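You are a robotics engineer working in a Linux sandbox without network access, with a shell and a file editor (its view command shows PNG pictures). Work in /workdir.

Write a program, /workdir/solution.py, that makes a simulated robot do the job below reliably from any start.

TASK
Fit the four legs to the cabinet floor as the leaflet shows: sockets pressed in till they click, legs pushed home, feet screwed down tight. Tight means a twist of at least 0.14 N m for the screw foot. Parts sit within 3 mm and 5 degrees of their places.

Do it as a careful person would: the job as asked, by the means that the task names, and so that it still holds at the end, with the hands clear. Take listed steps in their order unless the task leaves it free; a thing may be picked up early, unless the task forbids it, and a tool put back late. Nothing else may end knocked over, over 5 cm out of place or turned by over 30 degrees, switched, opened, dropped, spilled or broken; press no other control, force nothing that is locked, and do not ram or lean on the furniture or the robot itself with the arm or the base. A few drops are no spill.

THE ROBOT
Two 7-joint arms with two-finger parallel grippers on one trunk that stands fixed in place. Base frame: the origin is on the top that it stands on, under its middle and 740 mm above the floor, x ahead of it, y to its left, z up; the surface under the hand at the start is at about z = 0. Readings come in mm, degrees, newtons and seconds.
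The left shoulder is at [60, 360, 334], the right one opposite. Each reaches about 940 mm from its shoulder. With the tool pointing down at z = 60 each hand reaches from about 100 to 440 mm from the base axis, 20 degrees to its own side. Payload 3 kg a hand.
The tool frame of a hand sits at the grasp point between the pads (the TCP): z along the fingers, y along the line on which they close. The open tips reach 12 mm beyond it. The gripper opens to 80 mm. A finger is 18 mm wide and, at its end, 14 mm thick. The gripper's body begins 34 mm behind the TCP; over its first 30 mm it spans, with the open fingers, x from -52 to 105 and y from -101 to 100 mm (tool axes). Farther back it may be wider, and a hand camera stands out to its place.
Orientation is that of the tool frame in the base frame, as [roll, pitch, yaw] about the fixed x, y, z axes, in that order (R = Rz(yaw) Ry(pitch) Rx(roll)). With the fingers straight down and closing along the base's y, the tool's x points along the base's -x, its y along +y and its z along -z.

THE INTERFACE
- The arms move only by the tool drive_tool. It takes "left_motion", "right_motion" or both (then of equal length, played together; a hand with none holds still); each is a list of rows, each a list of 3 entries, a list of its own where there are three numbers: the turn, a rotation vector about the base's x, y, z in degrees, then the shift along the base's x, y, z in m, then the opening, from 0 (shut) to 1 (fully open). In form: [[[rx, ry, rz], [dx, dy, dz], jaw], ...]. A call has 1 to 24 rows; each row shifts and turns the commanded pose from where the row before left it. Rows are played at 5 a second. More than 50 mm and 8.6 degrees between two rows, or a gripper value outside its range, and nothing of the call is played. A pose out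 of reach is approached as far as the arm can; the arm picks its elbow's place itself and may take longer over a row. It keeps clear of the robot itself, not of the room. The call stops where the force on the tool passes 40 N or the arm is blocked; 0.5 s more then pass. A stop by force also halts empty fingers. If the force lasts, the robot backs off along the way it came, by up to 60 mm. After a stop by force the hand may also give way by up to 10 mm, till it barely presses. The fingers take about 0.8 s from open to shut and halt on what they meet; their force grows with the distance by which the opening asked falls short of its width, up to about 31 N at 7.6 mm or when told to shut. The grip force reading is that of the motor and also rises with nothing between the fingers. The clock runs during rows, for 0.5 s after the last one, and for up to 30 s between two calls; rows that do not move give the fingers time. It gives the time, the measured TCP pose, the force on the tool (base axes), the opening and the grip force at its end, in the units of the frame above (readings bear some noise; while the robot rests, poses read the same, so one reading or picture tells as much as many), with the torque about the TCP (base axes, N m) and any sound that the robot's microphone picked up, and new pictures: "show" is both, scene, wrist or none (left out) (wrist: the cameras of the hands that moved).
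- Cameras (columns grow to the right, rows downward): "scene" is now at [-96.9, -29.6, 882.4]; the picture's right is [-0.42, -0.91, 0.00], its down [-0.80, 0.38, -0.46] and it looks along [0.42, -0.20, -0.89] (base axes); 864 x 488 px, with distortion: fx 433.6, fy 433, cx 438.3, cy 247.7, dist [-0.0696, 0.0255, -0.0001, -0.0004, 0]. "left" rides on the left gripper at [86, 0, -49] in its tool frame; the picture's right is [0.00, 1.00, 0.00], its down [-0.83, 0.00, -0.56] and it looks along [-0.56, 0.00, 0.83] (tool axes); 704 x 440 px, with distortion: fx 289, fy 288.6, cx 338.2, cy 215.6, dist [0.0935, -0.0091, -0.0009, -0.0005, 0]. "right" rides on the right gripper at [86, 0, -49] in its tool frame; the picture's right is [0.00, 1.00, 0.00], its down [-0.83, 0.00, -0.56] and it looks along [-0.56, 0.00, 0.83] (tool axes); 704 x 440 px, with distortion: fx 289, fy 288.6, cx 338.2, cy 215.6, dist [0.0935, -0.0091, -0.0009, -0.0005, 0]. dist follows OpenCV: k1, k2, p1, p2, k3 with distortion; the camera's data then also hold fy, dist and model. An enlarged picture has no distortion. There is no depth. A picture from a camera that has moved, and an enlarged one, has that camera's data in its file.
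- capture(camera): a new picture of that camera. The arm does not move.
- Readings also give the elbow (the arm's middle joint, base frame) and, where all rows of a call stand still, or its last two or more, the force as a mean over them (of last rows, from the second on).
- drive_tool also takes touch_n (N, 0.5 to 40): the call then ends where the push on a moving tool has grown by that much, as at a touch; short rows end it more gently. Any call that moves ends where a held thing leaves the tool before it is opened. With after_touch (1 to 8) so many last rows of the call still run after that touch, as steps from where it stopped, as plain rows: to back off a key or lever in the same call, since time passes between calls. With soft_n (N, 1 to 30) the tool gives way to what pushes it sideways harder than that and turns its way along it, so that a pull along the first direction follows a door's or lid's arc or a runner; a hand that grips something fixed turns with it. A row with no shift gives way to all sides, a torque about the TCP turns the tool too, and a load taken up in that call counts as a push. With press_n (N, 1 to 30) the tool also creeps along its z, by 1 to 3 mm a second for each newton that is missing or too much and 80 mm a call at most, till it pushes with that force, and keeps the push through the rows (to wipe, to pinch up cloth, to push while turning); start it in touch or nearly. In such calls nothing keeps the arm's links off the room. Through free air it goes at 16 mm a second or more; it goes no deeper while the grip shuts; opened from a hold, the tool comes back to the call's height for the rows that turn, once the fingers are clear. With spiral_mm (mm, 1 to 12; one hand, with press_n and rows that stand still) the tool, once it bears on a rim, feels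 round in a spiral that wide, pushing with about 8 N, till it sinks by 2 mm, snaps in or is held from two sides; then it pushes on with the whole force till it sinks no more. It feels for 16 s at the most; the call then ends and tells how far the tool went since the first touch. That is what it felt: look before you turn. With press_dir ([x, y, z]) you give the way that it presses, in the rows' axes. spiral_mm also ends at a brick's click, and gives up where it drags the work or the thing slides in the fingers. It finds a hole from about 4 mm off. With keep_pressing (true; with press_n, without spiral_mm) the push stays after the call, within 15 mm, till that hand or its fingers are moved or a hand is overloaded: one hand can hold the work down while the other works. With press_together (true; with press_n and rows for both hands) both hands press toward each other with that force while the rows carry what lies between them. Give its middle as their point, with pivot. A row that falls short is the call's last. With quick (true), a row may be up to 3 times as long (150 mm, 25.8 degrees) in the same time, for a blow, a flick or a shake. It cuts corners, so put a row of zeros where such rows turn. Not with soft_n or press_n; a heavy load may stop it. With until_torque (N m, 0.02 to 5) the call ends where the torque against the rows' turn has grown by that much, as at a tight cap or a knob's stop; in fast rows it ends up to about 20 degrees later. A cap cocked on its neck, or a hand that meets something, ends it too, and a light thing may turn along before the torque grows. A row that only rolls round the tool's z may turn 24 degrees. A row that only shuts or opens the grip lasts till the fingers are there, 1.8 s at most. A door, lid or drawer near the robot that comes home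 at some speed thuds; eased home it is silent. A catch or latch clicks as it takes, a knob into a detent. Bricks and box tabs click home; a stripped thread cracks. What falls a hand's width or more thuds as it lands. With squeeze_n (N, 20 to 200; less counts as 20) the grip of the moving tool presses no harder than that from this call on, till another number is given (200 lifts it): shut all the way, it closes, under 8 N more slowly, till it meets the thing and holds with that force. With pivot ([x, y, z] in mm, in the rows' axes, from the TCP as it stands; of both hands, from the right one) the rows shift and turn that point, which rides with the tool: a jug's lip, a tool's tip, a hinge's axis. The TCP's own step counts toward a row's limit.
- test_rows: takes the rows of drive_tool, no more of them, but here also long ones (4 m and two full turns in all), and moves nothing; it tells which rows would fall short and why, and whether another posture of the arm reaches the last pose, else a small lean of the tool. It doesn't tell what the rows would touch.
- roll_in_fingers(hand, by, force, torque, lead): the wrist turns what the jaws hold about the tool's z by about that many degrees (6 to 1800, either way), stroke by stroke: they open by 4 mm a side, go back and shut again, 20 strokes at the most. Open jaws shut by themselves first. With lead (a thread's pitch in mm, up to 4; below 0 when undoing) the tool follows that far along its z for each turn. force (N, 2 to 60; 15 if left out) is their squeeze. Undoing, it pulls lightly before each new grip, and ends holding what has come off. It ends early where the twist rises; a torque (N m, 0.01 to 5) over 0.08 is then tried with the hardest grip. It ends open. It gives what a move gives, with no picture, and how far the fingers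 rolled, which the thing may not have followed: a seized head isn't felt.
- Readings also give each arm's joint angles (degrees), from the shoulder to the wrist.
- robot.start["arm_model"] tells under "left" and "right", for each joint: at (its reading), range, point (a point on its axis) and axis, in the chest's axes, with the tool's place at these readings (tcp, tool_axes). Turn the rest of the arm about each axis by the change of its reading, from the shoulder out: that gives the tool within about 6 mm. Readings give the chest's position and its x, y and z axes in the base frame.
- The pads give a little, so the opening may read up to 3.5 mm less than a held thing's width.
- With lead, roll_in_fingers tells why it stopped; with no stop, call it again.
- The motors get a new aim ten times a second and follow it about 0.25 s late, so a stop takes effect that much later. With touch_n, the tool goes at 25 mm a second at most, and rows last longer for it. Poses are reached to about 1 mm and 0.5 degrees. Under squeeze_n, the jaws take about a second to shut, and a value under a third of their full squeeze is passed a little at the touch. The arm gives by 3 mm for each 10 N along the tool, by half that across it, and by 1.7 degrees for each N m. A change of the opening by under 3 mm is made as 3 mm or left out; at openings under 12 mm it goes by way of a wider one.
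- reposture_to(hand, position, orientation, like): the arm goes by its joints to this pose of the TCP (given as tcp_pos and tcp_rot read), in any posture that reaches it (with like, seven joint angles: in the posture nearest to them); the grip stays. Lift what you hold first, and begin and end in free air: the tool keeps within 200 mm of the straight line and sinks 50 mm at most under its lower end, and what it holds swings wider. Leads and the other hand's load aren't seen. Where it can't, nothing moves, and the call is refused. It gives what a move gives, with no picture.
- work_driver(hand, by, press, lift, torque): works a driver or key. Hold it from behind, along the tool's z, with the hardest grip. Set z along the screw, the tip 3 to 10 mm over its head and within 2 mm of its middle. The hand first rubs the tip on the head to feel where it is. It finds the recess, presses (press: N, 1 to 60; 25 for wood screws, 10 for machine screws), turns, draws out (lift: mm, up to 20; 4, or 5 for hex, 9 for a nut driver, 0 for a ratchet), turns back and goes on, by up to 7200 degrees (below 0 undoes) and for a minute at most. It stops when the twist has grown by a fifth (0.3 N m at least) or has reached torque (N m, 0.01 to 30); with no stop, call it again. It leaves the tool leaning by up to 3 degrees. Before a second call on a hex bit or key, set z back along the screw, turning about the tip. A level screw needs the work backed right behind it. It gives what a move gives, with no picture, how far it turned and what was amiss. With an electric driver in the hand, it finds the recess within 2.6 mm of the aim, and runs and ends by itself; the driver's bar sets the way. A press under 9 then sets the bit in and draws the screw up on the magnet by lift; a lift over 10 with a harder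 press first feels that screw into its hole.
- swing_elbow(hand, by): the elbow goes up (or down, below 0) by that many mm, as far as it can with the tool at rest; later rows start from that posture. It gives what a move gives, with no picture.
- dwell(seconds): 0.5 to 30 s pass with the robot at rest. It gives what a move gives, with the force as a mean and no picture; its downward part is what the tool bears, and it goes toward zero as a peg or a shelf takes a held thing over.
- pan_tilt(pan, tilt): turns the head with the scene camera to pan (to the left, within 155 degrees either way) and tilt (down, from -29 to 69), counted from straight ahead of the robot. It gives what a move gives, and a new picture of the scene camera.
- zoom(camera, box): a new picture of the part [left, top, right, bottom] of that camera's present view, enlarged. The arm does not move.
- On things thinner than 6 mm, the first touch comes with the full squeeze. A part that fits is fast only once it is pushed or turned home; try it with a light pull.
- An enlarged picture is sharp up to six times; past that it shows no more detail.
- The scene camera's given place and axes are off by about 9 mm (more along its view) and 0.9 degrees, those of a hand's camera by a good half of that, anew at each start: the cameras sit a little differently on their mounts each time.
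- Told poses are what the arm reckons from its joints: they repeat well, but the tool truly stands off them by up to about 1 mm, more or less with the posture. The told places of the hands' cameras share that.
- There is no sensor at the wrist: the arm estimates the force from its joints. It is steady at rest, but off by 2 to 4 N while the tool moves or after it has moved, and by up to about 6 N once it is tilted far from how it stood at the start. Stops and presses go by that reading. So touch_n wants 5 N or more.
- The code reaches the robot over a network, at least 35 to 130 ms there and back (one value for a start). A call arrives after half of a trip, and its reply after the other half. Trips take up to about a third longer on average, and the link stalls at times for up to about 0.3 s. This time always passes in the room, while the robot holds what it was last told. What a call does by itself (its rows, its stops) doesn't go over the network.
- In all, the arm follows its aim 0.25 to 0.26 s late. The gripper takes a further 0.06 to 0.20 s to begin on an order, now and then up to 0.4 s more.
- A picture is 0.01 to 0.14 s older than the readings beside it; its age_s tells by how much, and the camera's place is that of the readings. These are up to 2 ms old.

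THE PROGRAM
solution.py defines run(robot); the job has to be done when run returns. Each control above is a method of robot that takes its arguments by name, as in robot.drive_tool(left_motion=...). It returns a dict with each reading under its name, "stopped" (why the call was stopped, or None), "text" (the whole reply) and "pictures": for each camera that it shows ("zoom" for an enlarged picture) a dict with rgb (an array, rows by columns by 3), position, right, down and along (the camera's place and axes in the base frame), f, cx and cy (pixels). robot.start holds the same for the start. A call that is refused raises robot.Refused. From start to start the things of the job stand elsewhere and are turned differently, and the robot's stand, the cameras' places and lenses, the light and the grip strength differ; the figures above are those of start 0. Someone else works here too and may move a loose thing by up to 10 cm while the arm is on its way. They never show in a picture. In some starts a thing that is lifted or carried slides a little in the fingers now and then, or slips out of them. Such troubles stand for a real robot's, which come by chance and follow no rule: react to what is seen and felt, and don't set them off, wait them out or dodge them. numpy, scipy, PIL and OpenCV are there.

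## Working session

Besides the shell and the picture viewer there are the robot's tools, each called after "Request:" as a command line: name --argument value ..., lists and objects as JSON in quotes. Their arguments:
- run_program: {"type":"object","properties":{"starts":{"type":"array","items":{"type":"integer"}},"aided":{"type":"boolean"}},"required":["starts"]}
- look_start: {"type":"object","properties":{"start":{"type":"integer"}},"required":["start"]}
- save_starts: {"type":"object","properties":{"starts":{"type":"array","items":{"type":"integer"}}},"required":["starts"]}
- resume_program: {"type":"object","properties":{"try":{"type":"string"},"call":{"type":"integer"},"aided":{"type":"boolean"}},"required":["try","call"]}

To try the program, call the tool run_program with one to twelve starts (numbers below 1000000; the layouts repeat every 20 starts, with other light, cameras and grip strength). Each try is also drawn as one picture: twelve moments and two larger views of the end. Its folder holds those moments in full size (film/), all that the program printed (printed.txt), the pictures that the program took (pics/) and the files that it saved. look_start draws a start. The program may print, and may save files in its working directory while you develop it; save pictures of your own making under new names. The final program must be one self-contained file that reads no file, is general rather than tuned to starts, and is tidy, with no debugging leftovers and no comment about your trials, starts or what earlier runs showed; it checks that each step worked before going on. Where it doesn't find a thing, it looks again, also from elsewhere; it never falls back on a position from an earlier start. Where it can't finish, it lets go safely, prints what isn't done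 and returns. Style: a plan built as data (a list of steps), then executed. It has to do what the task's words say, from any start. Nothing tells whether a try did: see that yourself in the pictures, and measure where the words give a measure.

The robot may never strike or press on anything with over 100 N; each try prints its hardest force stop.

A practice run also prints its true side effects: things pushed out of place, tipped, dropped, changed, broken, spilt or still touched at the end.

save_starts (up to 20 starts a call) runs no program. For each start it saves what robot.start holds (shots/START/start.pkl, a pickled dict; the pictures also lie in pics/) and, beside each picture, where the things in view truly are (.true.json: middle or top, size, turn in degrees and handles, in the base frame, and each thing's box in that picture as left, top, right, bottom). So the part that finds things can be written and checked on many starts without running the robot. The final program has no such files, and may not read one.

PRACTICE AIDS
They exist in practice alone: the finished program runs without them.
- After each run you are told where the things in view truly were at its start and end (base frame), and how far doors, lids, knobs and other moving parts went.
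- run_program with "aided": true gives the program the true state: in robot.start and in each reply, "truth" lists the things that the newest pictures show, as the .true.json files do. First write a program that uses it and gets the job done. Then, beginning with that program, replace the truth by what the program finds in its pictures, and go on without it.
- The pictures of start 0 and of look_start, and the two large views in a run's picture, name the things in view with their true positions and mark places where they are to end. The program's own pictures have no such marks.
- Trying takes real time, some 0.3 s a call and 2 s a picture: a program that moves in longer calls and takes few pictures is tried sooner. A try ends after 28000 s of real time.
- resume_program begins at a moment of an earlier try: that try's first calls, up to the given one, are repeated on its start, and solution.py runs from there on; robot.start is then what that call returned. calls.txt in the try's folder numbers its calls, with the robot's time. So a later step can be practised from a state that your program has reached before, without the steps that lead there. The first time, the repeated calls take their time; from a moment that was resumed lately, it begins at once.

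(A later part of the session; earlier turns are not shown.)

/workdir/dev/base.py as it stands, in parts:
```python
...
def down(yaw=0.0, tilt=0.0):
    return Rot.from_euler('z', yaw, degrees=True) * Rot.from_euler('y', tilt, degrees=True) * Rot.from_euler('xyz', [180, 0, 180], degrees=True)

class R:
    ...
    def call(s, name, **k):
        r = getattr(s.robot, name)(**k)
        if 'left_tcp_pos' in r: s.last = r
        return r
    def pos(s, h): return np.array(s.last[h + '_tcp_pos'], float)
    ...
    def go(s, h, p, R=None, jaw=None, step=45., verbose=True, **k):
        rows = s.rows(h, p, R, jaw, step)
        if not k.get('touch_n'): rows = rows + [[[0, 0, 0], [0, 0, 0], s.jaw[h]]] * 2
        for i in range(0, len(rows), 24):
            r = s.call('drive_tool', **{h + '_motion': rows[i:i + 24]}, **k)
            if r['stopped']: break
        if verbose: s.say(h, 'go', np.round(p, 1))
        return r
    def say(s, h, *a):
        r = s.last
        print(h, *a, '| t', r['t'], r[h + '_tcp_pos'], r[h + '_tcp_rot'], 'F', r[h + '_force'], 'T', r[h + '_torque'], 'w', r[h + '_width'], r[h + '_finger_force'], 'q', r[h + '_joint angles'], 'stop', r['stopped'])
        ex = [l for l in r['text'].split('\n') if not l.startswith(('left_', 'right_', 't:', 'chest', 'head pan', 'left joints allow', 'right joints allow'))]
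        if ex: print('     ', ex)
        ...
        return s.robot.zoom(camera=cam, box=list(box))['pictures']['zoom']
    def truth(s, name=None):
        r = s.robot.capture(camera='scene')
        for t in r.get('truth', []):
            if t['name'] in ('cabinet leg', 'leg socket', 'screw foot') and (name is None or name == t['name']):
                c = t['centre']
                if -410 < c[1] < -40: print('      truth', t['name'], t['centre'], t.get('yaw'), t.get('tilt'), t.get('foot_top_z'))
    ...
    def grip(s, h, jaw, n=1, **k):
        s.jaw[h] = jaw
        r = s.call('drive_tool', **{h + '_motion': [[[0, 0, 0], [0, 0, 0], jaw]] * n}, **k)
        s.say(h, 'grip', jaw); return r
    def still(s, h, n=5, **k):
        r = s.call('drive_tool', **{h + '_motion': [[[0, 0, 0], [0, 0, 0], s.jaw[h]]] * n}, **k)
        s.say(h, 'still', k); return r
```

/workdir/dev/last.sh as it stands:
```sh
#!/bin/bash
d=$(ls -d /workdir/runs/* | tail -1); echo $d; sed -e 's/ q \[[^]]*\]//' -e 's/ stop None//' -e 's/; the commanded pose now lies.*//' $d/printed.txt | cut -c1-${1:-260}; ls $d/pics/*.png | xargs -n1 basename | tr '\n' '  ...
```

View /workdir/pics/m.png

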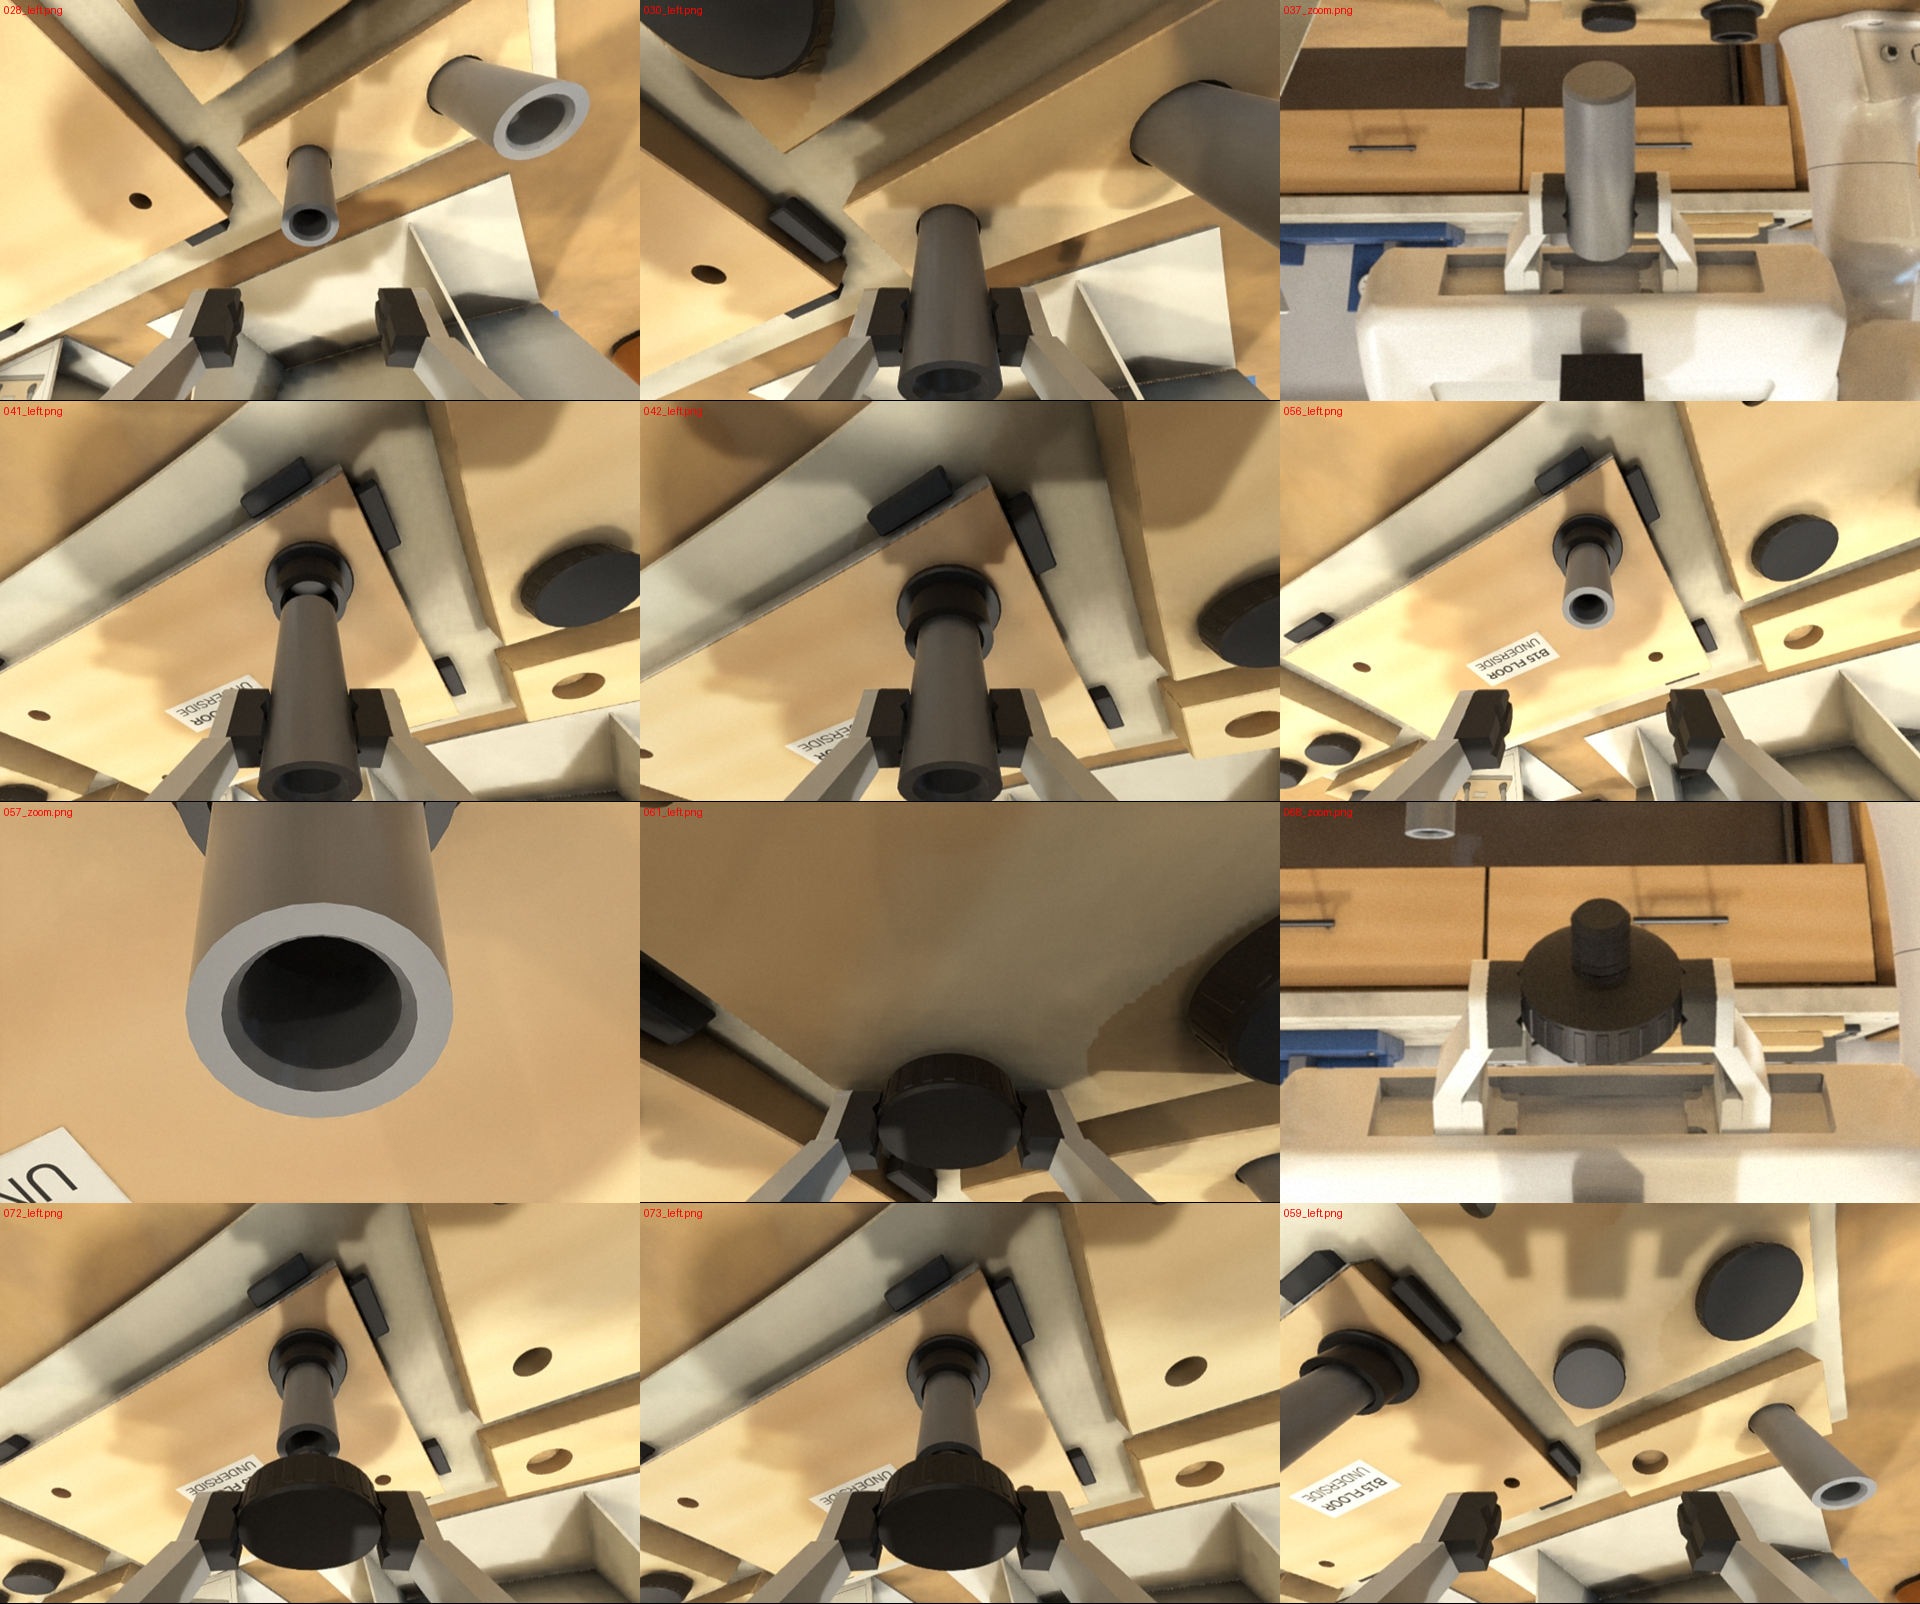

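```bash
cd /workdir; cat > dev/e4.py <<'EOF'
def run(robot):
    s = R(robot); h = 'left'; s.jaw[h] = 0
    s.say(h, 'start')
    for i in range(3):
        r = s.call('drive_tool', left_motion=[[[0, 0, -15], [0, 0, 0], 0]] * 4, press_n=5, until_torque=0.15)
        s.say(h, 'turn')
    s.truth()
    for i in range(4):
        r = s.call('roll_in_fingers', hand=h, by=360, force=20, torque=0.2, lead=3)
        s.say(h, 'roll'); print({k: v for k, v in r.items() if not k.startswith(('left', 'right', 'text', 'pictures', 'truth'))})
        s.truth('screw foot')
    s.truth()
EOF
cat dev/base.py dev/e4.py > solution.py
```

```text
(no output)
```

Request:
resume_program --try "runs/005_start0" --call 64 --aided true

```text
start 0: the program ran to its end; ended at 225 s after 13 calls; force stops 0; side effects: none; picture: runs/006_start0/film.png
truly, at the start (base frame, mm): cabinet leg middle [426.0, 124.0, 62.0], turned -90.0 degrees; cabinet leg middle [426.0, 29.0, 62.0], turned -90.0 degrees; cabinet leg middle [426.0, -481.0, 62.0], turned -90.0 degrees; cabinet leg middle [426.0, -576.0, 62.0], turned -90.0 degrees; leg socket middle [216.0, 124.0, 44.0], turned -90.0 degrees; screw foot middle [321.0, 124.0, 35.0], turned -90.0 degrees; leg socket middle [216.0, 29.0, 44.0], turned -90.0 degrees; screw foot middle [321.0, 29.0, 35.0], turned -90.0 degrees; screw foot middle [321.0, -481.0, 35.0], turned -90.0 degrees; leg socket middle [216.0, -576.0, 44.0], turned -90.0 degrees; screw foot middle [321.0, -576.0, 35.0], turned -90.0 degrees; carton leaflet middle [626.0, -55.0, 133.0], turned 90.0 degrees; legs leaflet middle [589.0, -570.0, 133.0], turned -90.0 degrees; cabinet floor middle [321.0, -226.0, 22.0], turned -90.0 degrees; legs kit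 board middle [321.0, -226.0, 18.0], turned -90.0 degrees
truly, at the end (base frame, mm): cabinet leg middle [426.0, 124.0, 62.0], turned -90.0 degrees; cabinet leg middle [251.0, -96.0, 75.0], turned -104.0 degrees; cabinet leg middle [426.0, -481.0, 62.0], turned -90.0 degrees; cabinet leg middle [426.0, -576.0, 62.0], turned -90.0 degrees; leg socket middle [216.0, 124.0, 44.0], turned -90.0 degrees; screw foot middle [321.0, 124.0, 35.0], turned -90.0 degrees; leg socket middle [251.0, -96.0, 39.0], turned -90.0 degrees; screw foot middle [321.0, -481.0, 35.0], turned -90.0 degrees; screw foot middle [321.0, -576.0, 35.0], turned -90.0 degrees; cabinet floor middle [321.0, -226.0, 22.0], turned -90.0 degrees; legs kit board middle [321.0, -226.0, 18.0], turned -90.0 degrees; carton leaflet middle [626.0, -55.0, 133.0], turned 90.0 degrees; legs leaflet middle [589.0, -570.0, 133.0], turned -90.0 degrees
, 31.4, -26.6] stop None
left turn | t 103.2 [251.0, -96.1, 138.3] [179.9, 0.0, 58.9] F [0.5, -1.2, 0.4] T [0.09, -0.04, 0.03] w 44.6 30.7 q [79.3, 10.3, -11.6, 138.6, 3.8, 31.3, -56.5] stop stopped in row 3 (left hand): the torque grew by the amount asked; the commanded pose is now the measured one
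      ['stopped in row 3 (left hand): the torque grew by the amount asked; the commanded pose is now the measured one']
left turn | t 105.0 [251.3, -96.8, 138.0] [-180.0, -0.1, -1.1] F [0.0, 0.5, 4.1] T [0.09, -0.06, 0.1] w 44.6 30.9 q [70.1, 10.2, -2.7, 138.5, 0.8, 31.2, -114.4] stop None
      truth cabinet leg [251.0, -97.0, 74.0] -169.0 0 [37.0, 112.0]
left roll | t 133.8 [251.5, -95.3, 137.8] [-180.0, 0.0, -1.1] F [-0.3, -1.1, -1.2] T [0.17, -0.14, 0.08] w 68.0 0.1 q [44.2, 11.0, 22.2, 138.7, -7.9, 31.4, -108.2] stop None
      ['fingers rolled: 360.0', 'strokes: 3']
{'stopped': None, 't': 133.8, 'chest position': [0.0, 0.2, 334.1], 'chest axes': [[1.0, 0.0, 0.0], [0.0, 1.0, 0.0], [0.0, 0.0, 1.0]], 'head pan, tilt': [-25.1, 62.5], 'fingers rolled': 360.0, 'strokes': 3}
left roll | t 164.0 [250.6, -96.4, 137.7] [-179.7, -0.4, -1.5] F [-0.5, 0.3, 0.1] T [-0.05, -0.14, 0.14] w 68.0 0.0 q [30.2, 12.8, 35.9, 138.2, -14.9, 32.4, -103.4] stop None
      ['fingers rolled: 360.0', 'strokes: 4']
{'stopped': None, 't': 164.0, 'chest position': [0.0, 0.2, 334.1], 'chest axes': [[1.0, 0.0, 0.0], [0.0, 1.0, 0.0], [0.0, 0.0, 1.0]], 'head pan, tilt': [-25.1, 62.5], 'fingers rolled': 360.0, 'strokes': 4}
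left roll | t 194.5 [250.0, -96.7, 136.7] [-179.5, -0.3, -1.4] F [-0.3, 0.0, -0.2] T [0.1, -0.05, -0.02] w 68.0 0.0 q [25.3, 14.0, 40.7, 137.9, -17.8, 33.0, -101.1] stop None
      ['fingers rolled: 360.0', 'strokes: 4']
{'stopped': None, 't': 194.5, 'chest position': [0.0, 0.2, 334.1], 'chest axes': [[1.0, 0.0, 0.0], [0.0, 1.0, 0.0], [0.0, 0.0, 1.0]], 'head pan, tilt': [-25.1, 62.5], 'fingers rolled': 360.0, 'strokes': 4}
left roll | t 224.7 [249.4, -98.2, 137.4] [-179.1, -0.7, -1.5] F [0.3, -0.7, -0.4] T [0.18, -0.04, -0.01] w 68.0 0.0 q [22.1, 15.0, 44.0, 137.3, -20.7, 34.1, -98.8] stop None
      ['fingers rolled: 360.0', 'strokes: 4']
{'stopped': None, 't': 224.7, 'chest position': [0.0, 0.2, 334.1], 'chest axes': [[1.0, 0.0, 0.0], [0.0, 1.0, 0.0], [0.0, 0.0, 1.0]], 'head pan, tilt': [-25.1, 62.5], 'fingers rolled': 360.0, 'strokes': 4}
      truth cabinet leg [251.0, -96.0, 75.0] -104.0 0 [37.0, 112.0]
      truth leg socket [251.0, -96.0, 39.0] -90.0 0 [20.0, 57.0]
```

```bash
/workdir/dev/last.sh 600
```

```text
/workdir/runs/006_start0
left start | t 100.5 [251.3, -96.3, 138.5] [180.0, 0.2, 150.3] F [-1.1, 0.9, 3.8] T [-0.05, -0.11, 0.06] w 44.6 30.5
      ['taken']
left turn | t 101.9 [251.0, -96.5, 138.2] [179.9, 0.0, 90.1] F [-0.6, 0.9, 5.2] T [0.04, -0.12, -0.04] w 44.6 31.1
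left turn | t 103.2 [251.0, -96.1, 138.3] [179.9, 0.0, 58.9] F [0.5, -1.2, 0.4] T [0.09, -0.04, 0.03] w 44.6 30.7 stop stopped in row 3 (left hand): the torque grew by the amount asked; the commanded pose is now the measured one
      ['stopped in row 3 (left hand): the torque grew by the amount asked; the commanded pose is now the measured one']
left turn | t 105.0 [251.3, -96.8, 138.0] [-180.0, -0.1, -1.1] F [0.0, 0.5, 4.1] T [0.09, -0.06, 0.1] w 44.6 30.9
      truth cabinet leg [251.0, -97.0, 74.0] -169.0 0 [37.0, 112.0]
left roll | t 133.8 [251.5, -95.3, 137.8] [-180.0, 0.0, -1.1] F [-0.3, -1.1, -1.2] T [0.17, -0.14, 0.08] w 68.0 0.1
      ['fingers rolled: 360.0', 'strokes: 3']
{'stopped': None, 't': 133.8, 'chest position': [0.0, 0.2, 334.1], 'chest axes': [[1.0, 0.0, 0.0], [0.0, 1.0, 0.0], [0.0, 0.0, 1.0]], 'head pan, tilt': [-25.1, 62.5], 'fingers rolled': 360.0, 'strokes': 3}
left roll | t 164.0 [250.6, -96.4, 137.7] [-179.7, -0.4, -1.5] F [-0.5, 0.3, 0.1] T [-0.05, -0.14, 0.14] w 68.0 0.0
      ['fingers rolled: 360.0', 'strokes: 4']
{'stopped': None, 't': 164.0, 'chest position': [0.0, 0.2, 334.1], 'chest axes': [[1.0, 0.0, 0.0], [0.0, 1.0, 0.0], [0.0, 0.0, 1.0]], 'head pan, tilt': [-25.1, 62.5], 'fingers rolled': 360.0, 'strokes': 4}
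left roll | t 194.5 [250.0, -96.7, 136.7] [-179.5, -0.3, -1.4] F [-0.3, 0.0, -0.2] T [0.1, -0.05, -0.02] w 68.0 0.0
      ['fingers rolled: 360.0', 'strokes: 4']
{'stopped': None, 't': 194.5, 'chest position': [0.0, 0.2, 334.1], 'chest axes': [[1.0, 0.0, 0.0], [0.0, 1.0, 0.0], [0.0, 0.0, 1.0]], 'head pan, tilt': [-25.1, 62.5], 'fingers rolled': 360.0, 'strokes': 4}
left roll | t 224.7 [249.4, -98.2, 137.4] [-179.1, -0.7, -1.5] F [0.3, -0.7, -0.4] T [0.18, -0.04, -0.01] w 68.0 0.0
      ['fingers rolled: 360.0', 'strokes: 4']
{'stopped': None, 't': 224.7, 'chest position': [0.0, 0.2, 334.1], 'chest axes': [[1.0, 0.0, 0.0], [0.0, 1.0, 0.0], [0.0, 0.0, 1.0]], 'head pan, tilt': [-25.1, 62.5], 'fingers rolled': 360.0, 'strokes': 4}
      truth cabinet leg [251.0, -96.0, 75.0] -104.0 0 [37.0, 112.0]
      truth leg socket [251.0, -96.0, 39.0] -90.0 0 [20.0, 57.0]
080_scene.png 084_scene.png 087_scene.png 090_scene.png 093_scene.png 096_scene.png 097_scene.png 
```

```bash
cd /workdir; python3 - <<'EOF'
t=open('dev/base.py').read()
t=t.replace("""def truth(s, name=None):
        r = s.robot.capture(camera='scene')""","""def truth(s, name=None, cam='left'):
        r = s.robot.capture(camera=cam)""")
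open('dev/base.py','w').write(t)
EOF
cat > dev/e4.py <<'EOF'
def run(robot):
    s = R(robot); h = 'left'; s.jaw[h] = 0
    s.say(h, 'start')
    s.go(h, s.pos(h), down(80))
    s.truth()
    for f in (10, 15, 20, 25):
        s.still(h, n=3, press_n=f)
        r = s.call('drive_tool', left_motion=[[[0, 0, -12], [0, 0, 0], 0]] * 5, press_n=f)
        s.say(h, 'turn', f)
        s.truth()
    s.go(h, s.pos(h) + [0, 0, 10], step=1, touch_n=12)
    s.truth()
EOF
cat dev/base.py dev/e4.py > solution.py
```

```text
(no output)
```

Request:
resume_program --try "runs/005_start0" --call 64 --aided true

```text
start 0: the program ran to its end; ended at 116 s after 16 calls; force stops 0; side effects: legs foot2 is still touched; picture: runs/007_start0/film.png
truly, at the start (base frame, mm): cabinet leg middle [426.0, 124.0, 62.0], turned -90.0 degrees; cabinet leg middle [426.0, 29.0, 62.0], turned -90.0 degrees; cabinet leg middle [426.0, -481.0, 62.0], turned -90.0 degrees; cabinet leg middle [426.0, -576.0, 62.0], turned -90.0 degrees; leg socket middle [216.0, 124.0, 44.0], turned -90.0 degrees; screw foot middle [321.0, 124.0, 35.0], turned -90.0 degrees; leg socket middle [216.0, 29.0, 44.0], turned -90.0 degrees; screw foot middle [321.0, 29.0, 35.0], turned -90.0 degrees; screw foot middle [321.0, -481.0, 35.0], turned -90.0 degrees; leg socket middle [216.0, -576.0, 44.0], turned -90.0 degrees; screw foot middle [321.0, -576.0, 35.0], turned -90.0 degrees; carton leaflet middle [626.0, -55.0, 133.0], turned 90.0 degrees; legs leaflet middle [589.0, -570.0, 133.0], turned -90.0 degrees; cabinet floor middle [321.0, -226.0, 22.0], turned -90.0 degrees; legs kit board middle [321.0, -226.0, 18.0], turned -90.0 degrees
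truly, at the end (base frame, mm): cabinet leg middle [251.0, -96.0, 74.0], turned 11.0 degrees; cabinet leg middle [426.0, -481.0, 62.0], turned -90.0 degrees; cabinet leg middle [426.0, -576.0, 62.0], turned -90.0 degrees; leg socket middle [216.0, 124.0, 44.0], turned -90.0 degrees; leg socket middle [251.0, -96.0, 38.0], turned -90.0 degrees; screw foot middle [251.0, -97.0, 122.0], turned 140.0 degrees; screw foot middle [321.0, -481.0, 35.0], turned -90.0 degrees; screw foot middle [321.0, -576.0, 35.0], turned -90.0 degrees; cabinet floor middle [321.0, -226.0, 22.0], turned -90.0 degrees; legs kit board middle [321.0, -226.0, 18.0], turned -90.0 degrees; carton leaflet middle [626.0, -55.0, 133.0], turned 90.0 degrees; legs leaflet middle [589.0, -570.0, 133.0], turned -90.0 degrees
0.0, 57.0]
      truth screw foot [250.0, -97.0, 123.0] -40.0 1 [106.0, 139.0]
left still {'press_n': 15} | t 108.3 [251.6, -96.6, 138.4] [-179.7, -0.3, -160.0] F [0.3, 0.8, 14.1] T [0.29, 0.14, 0.08] w 44.6 30.4 q [123.9, 18.2, -54.5, 137.5, 27.2, 34.5, 67.9] stop None
left turn 15 | t 109.8 [251.6, -96.8, 137.9] [-180.0, -0.1, 140.2] F [0.2, 0.6, 13.1] T [0.41, -0.07, 0.1] w 44.6 31.4 q [110.4, 14.0, -41.6, 137.9, 17.5, 32.8, 15.0] stop None
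      truth cabinet leg [251.0, -97.0, 74.0] 13.0 1 [37.0, 112.0]
      truth leg socket [251.0, -96.0, 38.0] -90.0 0 [20.0, 57.0]
      truth screw foot [250.0, -96.0, 122.0] -100.0 1 [106.0, 139.0]
left still {'press_n': 20} | t 111.1 [252.2, -97.8, 137.7] [-180.0, -0.1, 140.2] F [0.1, 1.5, 19.2] T [0.45, -0.05, 0.09] w 44.6 30.6 q [110.2, 14.2, -41.5, 137.7, 17.5, 32.9, 14.9] stop None
left turn 20 | t 112.6 [251.3, -98.1, 137.1] [179.9, 0.2, 80.0] F [-0.9, 2.4, 20.5] T [-0.04, 0.07, -0.03] w 44.6 30.6 q [97.6, 12.1, -29.2, 138.2, 11.3, 31.5, -40.7] stop None
      truth cabinet leg [251.0, -97.0, 74.0] 12.0 0 [36.0, 112.0]
      truth leg socket [251.0, -96.0, 38.0] -90.0 0 [20.0, 57.0]
      truth screw foot [251.0, -97.0, 122.0] -160.0 0 [106.0, 138.0]
left still {'press_n': 25} | t 113.8 [251.5, -98.5, 137.0] [-180.0, 0.3, 80.0] F [-1.2, 2.4, 24.8] T [0.01, 0.11, -0.05] w 44.6 31.0 q [97.4, 12.1, -29.1, 138.2, 11.6, 31.5, -41.0] stop None
left turn 25 | t 115.4 [251.3, -97.6, 136.7] [-179.9, -0.1, 20.1] F [-0.8, 0.9, 22.6] T [0.48, 0.18, 0.1] w 44.6 30.7 q [85.7, 11.1, -17.8, 138.2, 6.4, 31.4, -97.1] stop None
      truth cabinet leg [251.0, -97.0, 74.0] 11.0 0 [36.0, 112.0]
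      truth leg socket [251.0, -96.0, 38.0] -90.0 0 [20.0, 57.0]
      truth screw foot [251.0, -97.0, 121.0] 140.0 0 [105.0, 138.0]
left go [251.3 -97.6 146.7] | t 116.4 [250.6, -97.0, 136.9] [-180.0, -0.2, 20.1] F [-0.3, -0.8, 1.8] T [0.03, -0.14, 0.07] w 44.6 30.3 q [85.4, 10.9, -17.4, 138.5, 5.9, 31.2, -96.6] stop stopped in row 2 (left hand): the force on the tool changed by as much as was asked; the commanded pose now lies on the row's line, as far along as the tool got
      ["stopped in row 2 (left hand): the force on the tool changed by as much as was asked; the commanded pose now lies on the row's line, as far along as the tool got"]
      truth cabinet leg [251.0, -96.0, 74.0] 11.0 0 [37.0, 112.0]
      truth leg socket [251.0, -96.0, 38.0] -90.0 0 [20.0, 57.0]
      truth screw foot [251.0, -97.0, 122.0] 140.0 0 [106.0, 138.0]
```

```bash
/workdir/dev/last.sh 600
```

```text
/workdir/runs/007_start0
left start | t 100.5 [251.3, -96.3, 138.5] [180.0, 0.2, 150.3] F [-1.1, 0.9, 3.8] T [-0.05, -0.11, 0.06] w 44.6 30.5
      ['taken']
left go [251.3 -96.3 138.5] | t 104.3 [251.4, -96.1, 139.0] [-179.7, -0.2, -100.1] F [0.5, -0.9, 6.7] T [0.17, -0.15, 0.08] w 44.6 31.0
      truth cabinet leg [251.0, -96.0, 74.0] 17.0 0 [37.0, 112.0]
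      truth leg socket [251.0, -96.0, 38.0] -90.0 0 [20.0, 57.0]
      truth screw foot [251.0, -96.0, 123.0] 20.0 0 [107.0, 139.0]
left still {'press_n': 10} | t 105.5 [251.6, -96.5, 139.1] [-179.7, -0.1, -100.1] F [0.1, 0.9, 9.2] T [0.16, -0.1, 0.07] w 44.6 31.1
left turn 10 | t 107.1 [251.3, -96.6, 138.6] [-179.8, -0.1, -160.0] F [1.0, 1.0, 8.8] T [0.26, 0.11, 0.07] w 44.6 30.9
      truth cabinet leg [250.0, -97.0, 74.0] 15.0 1 [37.0, 112.0]
      truth leg socket [251.0, -96.0, 38.0] -90.0 0 [20.0, 57.0]
      truth screw foot [250.0, -97.0, 123.0] -40.0 1 [106.0, 139.0]
left still {'press_n': 15} | t 108.3 [251.6, -96.6, 138.4] [-179.7, -0.3, -160.0] F [0.3, 0.8, 14.1] T [0.29, 0.14, 0.08] w 44.6 30.4
left turn 15 | t 109.8 [251.6, -96.8, 137.9] [-180.0, -0.1, 140.2] F [0.2, 0.6, 13.1] T [0.41, -0.07, 0.1] w 44.6 31.4
      truth cabinet leg [251.0, -97.0, 74.0] 13.0 1 [37.0, 112.0]
      truth leg socket [251.0, -96.0, 38.0] -90.0 0 [20.0, 57.0]
      truth screw foot [250.0, -96.0, 122.0] -100.0 1 [106.0, 139.0]
left still {'press_n': 20} | t 111.1 [252.2, -97.8, 137.7] [-180.0, -0.1, 140.2] F [0.1, 1.5, 19.2] T [0.45, -0.05, 0.09] w 44.6 30.6
left turn 20 | t 112.6 [251.3, -98.1, 137.1] [179.9, 0.2, 80.0] F [-0.9, 2.4, 20.5] T [-0.04, 0.07, -0.03] w 44.6 30.6
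      truth cabinet leg [251.0, -97.0, 74.0] 12.0 0 [36.0, 112.0]
      truth leg socket [251.0, -96.0, 38.0] -90.0 0 [20.0, 57.0]
      truth screw foot [251.0, -97.0, 122.0] -160.0 0 [106.0, 138.0]
left still {'press_n': 25} | t 113.8 [251.5, -98.5, 137.0] [-180.0, 0.3, 80.0] F [-1.2, 2.4, 24.8] T [0.01, 0.11, -0.05] w 44.6 31.0
left turn 25 | t 115.4 [251.3, -97.6, 136.7] [-179.9, -0.1, 20.1] F [-0.8, 0.9, 22.6] T [0.48, 0.18, 0.1] w 44.6 30.7
      truth cabinet leg [251.0, -97.0, 74.0] 11.0 0 [36.0, 112.0]
      truth leg socket [251.0, -96.0, 38.0] -90.0 0 [20.0, 57.0]
      truth screw foot [251.0, -97.0, 121.0] 140.0 0 [105.0, 138.0]
left go [251.3 -97.6 146.7] | t 116.4 [250.6, -97.0, 136.9] [-180.0, -0.2, 20.1] F [-0.3, -0.8, 1.8] T [0.03, -0.14, 0.07] w 44.6 30.3 stop stopped in row 2 (left hand): the force on the tool changed by as much as was asked
      ["stopped in row 2 (left hand): the force on the tool changed by as much as was asked
      truth cabinet leg [251.0, -96.0, 74.0] 11.0 0 [37.0, 112.0]
      truth leg socket [251.0, -96.0, 38.0] -90.0 0 [20.0, 57.0]
      truth screw foot [251.0, -97.0, 122.0] 140.0 0 [106.0, 138.0]
081_scene.png 083_left.png 087_left.png 090_left.png 093_left.png 097_left.png 099_left.png 
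```

```bash
cd /workdir; cat > dev/e4.py <<'EOF'
def run(robot):
    s = R(robot); h = 'left'; s.jaw[h] = 0
    H = np.array([251, -96, 0.])
    for k in range(9):
        s.grip(h, 0.72)
        z = s.pos(h)[2]
        s.go(h, H + [0, 0, z], down(-110), verbose=False) if k else None
        s.go(h, H + [0, 0, z], down(10))
        s.grip(h, 0)
        s.still(h, n=3, press_n=20)
        for i in range(4):
            r = s.call('drive_tool', left_motion=[[[0, 0, -20], [0, 0, 0], 0]] * 3 + [[[0, 0, 0], [0, 0, 0], 0]] * 2, press_n=20)
            s.say(h, 'turn', k, i)
        s.truth()
EOF
cat dev/base.py dev/e4.py > solution.py
```

```text
(no output)
```

Request:
resume_program --try "runs/005_start0" --call 64 --aided true

```text
start 0: the program ran to its end; ended at 268 s after 89 calls; force stops 0; side effects: legs foot2 is still touched; picture: runs/008_start0/film.png
truly, at the start (base frame, mm): cabinet leg middle [426.0, 124.0, 62.0], turned -90.0 degrees; cabinet leg middle [426.0, 29.0, 62.0], turned -90.0 degrees; cabinet leg middle [426.0, -481.0, 62.0], turned -90.0 degrees; cabinet leg middle [426.0, -576.0, 62.0], turned -90.0 degrees; leg socket middle [216.0, 124.0, 44.0], turned -90.0 degrees; screw foot middle [321.0, 124.0, 35.0], turned -90.0 degrees; leg socket middle [216.0, 29.0, 44.0], turned -90.0 degrees; screw foot middle [321.0, 29.0, 35.0], turned -90.0 degrees; screw foot middle [321.0, -481.0, 35.0], turned -90.0 degrees; leg socket middle [216.0, -576.0, 44.0], turned -90.0 degrees; screw foot middle [321.0, -576.0, 35.0], turned -90.0 degrees; carton leaflet middle [626.0, -55.0, 133.0], turned 90.0 degrees; legs leaflet middle [589.0, -570.0, 133.0], turned -90.0 degrees; cabinet floor middle [321.0, -226.0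, 22.0], turned -90.0 degrees; legs kit board middle [321.0, -226.0, 18.0], turned -90.0 degrees
truly, at the end (base frame, mm): cabinet leg middle [251.0, -98.0, 74.0], turned -126.0 degrees; cabinet leg middle [426.0, -481.0, 62.0], turned -90.0 degrees; cabinet leg middle [426.0, -576.0, 62.0], turned -90.0 degrees; leg socket middle [216.0, 124.0, 44.0], turned -90.0 degrees; screw foot middle [321.0, 124.0, 35.0], turned -90.0 degrees; leg socket middle [251.0, -97.0, 38.0], turned -90.0 degrees; screw foot middle [251.0, -98.0, 111.0], turned -89.0 degrees; screw foot middle [321.0, -481.0, 35.0], turned -90.0 degrees; screw foot middle [321.0, -576.0, 35.0], turned -90.0 degrees; cabinet floor middle [322.0, -227.0, 22.0], turned -90.0 degrees; legs kit board middle [321.0, -226.0, 18.0], turned -90.0 degrees; carton leaflet middle [626.0, -55.0, 133.0], turned 90.0 degrees; legs leaflet middle [589.0, -570.0, 133.0], turned -90.0 degrees
.7, 0.2, 129.7] F [-1.1, 4.7, 21.9] T [0.26, -0.12, 0.07] w 44.6 30.3 q [41.8, 13.9, 24.2, 138.2, -12.2, 29.6, 25.8] stop None
left turn 7 1 | t 245.2 [252.2, -98.6, 122.1] [179.7, 0.1, 69.6] F [-1.1, 4.2, 21.8] T [0.19, -0.07, -0.03] w 44.6 30.3 q [31.3, 15.6, 34.2, 137.8, -17.9, 30.1, -30.3] stop None
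left turn 7 2 | t 246.9 [251.8, -98.7, 121.8] [179.7, 0.1, 9.7] F [-1.8, 1.5, 21.6] T [0.25, 0.13, 0.11] w 44.6 30.9 q [19.8, 18.6, 45.1, 137.3, -25.2, 31.6, -85.2] stop None
left turn 7 3 | t 248.6 [251.3, -98.4, 121.5] [179.8, -0.2, -50.2] F [-1.2, 0.4, 21.5] T [0.22, 0.06, -0.01] w 44.6 30.4 q [8.6, 23.8, 55.7, 136.4, -35.7, 34.7, -137.8] stop None
      truth cabinet leg [251.0, -98.0, 74.0] -122.0 1 [36.0, 112.0]
      truth leg socket [251.0, -97.0, 38.0] -90.0 0 [20.0, 57.0]
      truth screw foot [251.0, -98.0, 112.0] 151.0 1 [96.0, 129.0]
left grip 0.72 | t 250.6 [251.1, -98.4, 121.9] [179.9, -0.1, -50.1] F [0.1, -0.1, -0.7] T [0.13, 0.03, -0.07] w 57.6 0.0 q [8.5, 23.8, 55.9, 136.3, -35.6, 35.0, -137.8] stop None
left go [251.  -96.  121.9] | t 258.9 [251.2, -96.5, 122.1] [-179.8, 0.1, -169.8] F [-0.8, 0.2, -0.8] T [0.03, -0.18, 0.08] w 57.6 0.1 q [49.9, 12.9, 16.5, 138.7, -7.7, 28.9, 83.1] stop None
left grip 0 | t 260.6 [251.3, -96.6, 122.2] [-179.8, 0.1, -169.8] F [-0.8, 0.2, -0.7] T [0.01, -0.17, 0.09] w 44.6 30.8 q [49.9, 12.9, 16.5, 138.6, -7.7, 28.9, 83.0] stop None
left still {'press_n': 20} | t 261.7 [251.5, -97.6, 121.5] [179.9, 0.2, -169.8] F [-2.1, 2.8, 21.1] T [0.44, 0.05, 0.03] w 44.6 30.5 q [50.1, 13.2, 16.4, 138.2, -8.0, 29.4, 83.3] stop None
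left turn 8 0 | t 263.4 [251.9, -98.0, 121.2] [179.7, 0.5, 130.4] F [-2.1, 2.9, 19.2] T [0.12, -0.07, 0.04] w 44.6 30.7 q [40.3, 14.2, 25.6, 138.2, -13.3, 29.2, 27.3] stop None
left turn 8 1 | t 265.1 [251.7, -98.3, 121.0] [179.7, 0.5, 70.0] F [-1.7, 1.6, 20.2] T [0.19, 0.04, 0.1] w 44.6 30.7 q [29.3, 16.0, 36.0, 138.1, -18.9, 29.7, -29.3] stop None
left turn 8 2 | t 266.8 [251.6, -98.3, 120.8] [179.8, 0.2, 10.2] F [-2.2, 1.3, 19.3] T [0.14, 0.0, 0.03] w 44.6 30.0 q [17.9, 19.4, 46.8, 137.2, -26.8, 32.0, -83.6] stop None
left turn 8 3 | t 268.4 [251.4, -98.7, 120.5] [-179.9, 0.0, -50.0] F [-0.6, 2.1, 20.5] T [0.19, 0.06, -0.01] w 44.6 30.4 q [7.1, 25.2, 57.2, 136.0, -37.8, 35.9, -136.2] stop None
      truth cabinet leg [251.0, -98.0, 74.0] -126.0 1 [36.0, 112.0]
      truth leg socket [251.0, -97.0, 38.0] -90.0 0 [20.0, 57.0]
      truth screw foot [251.0, -98.0, 111.0] -89.0 1 [95.0, 127.0]
```

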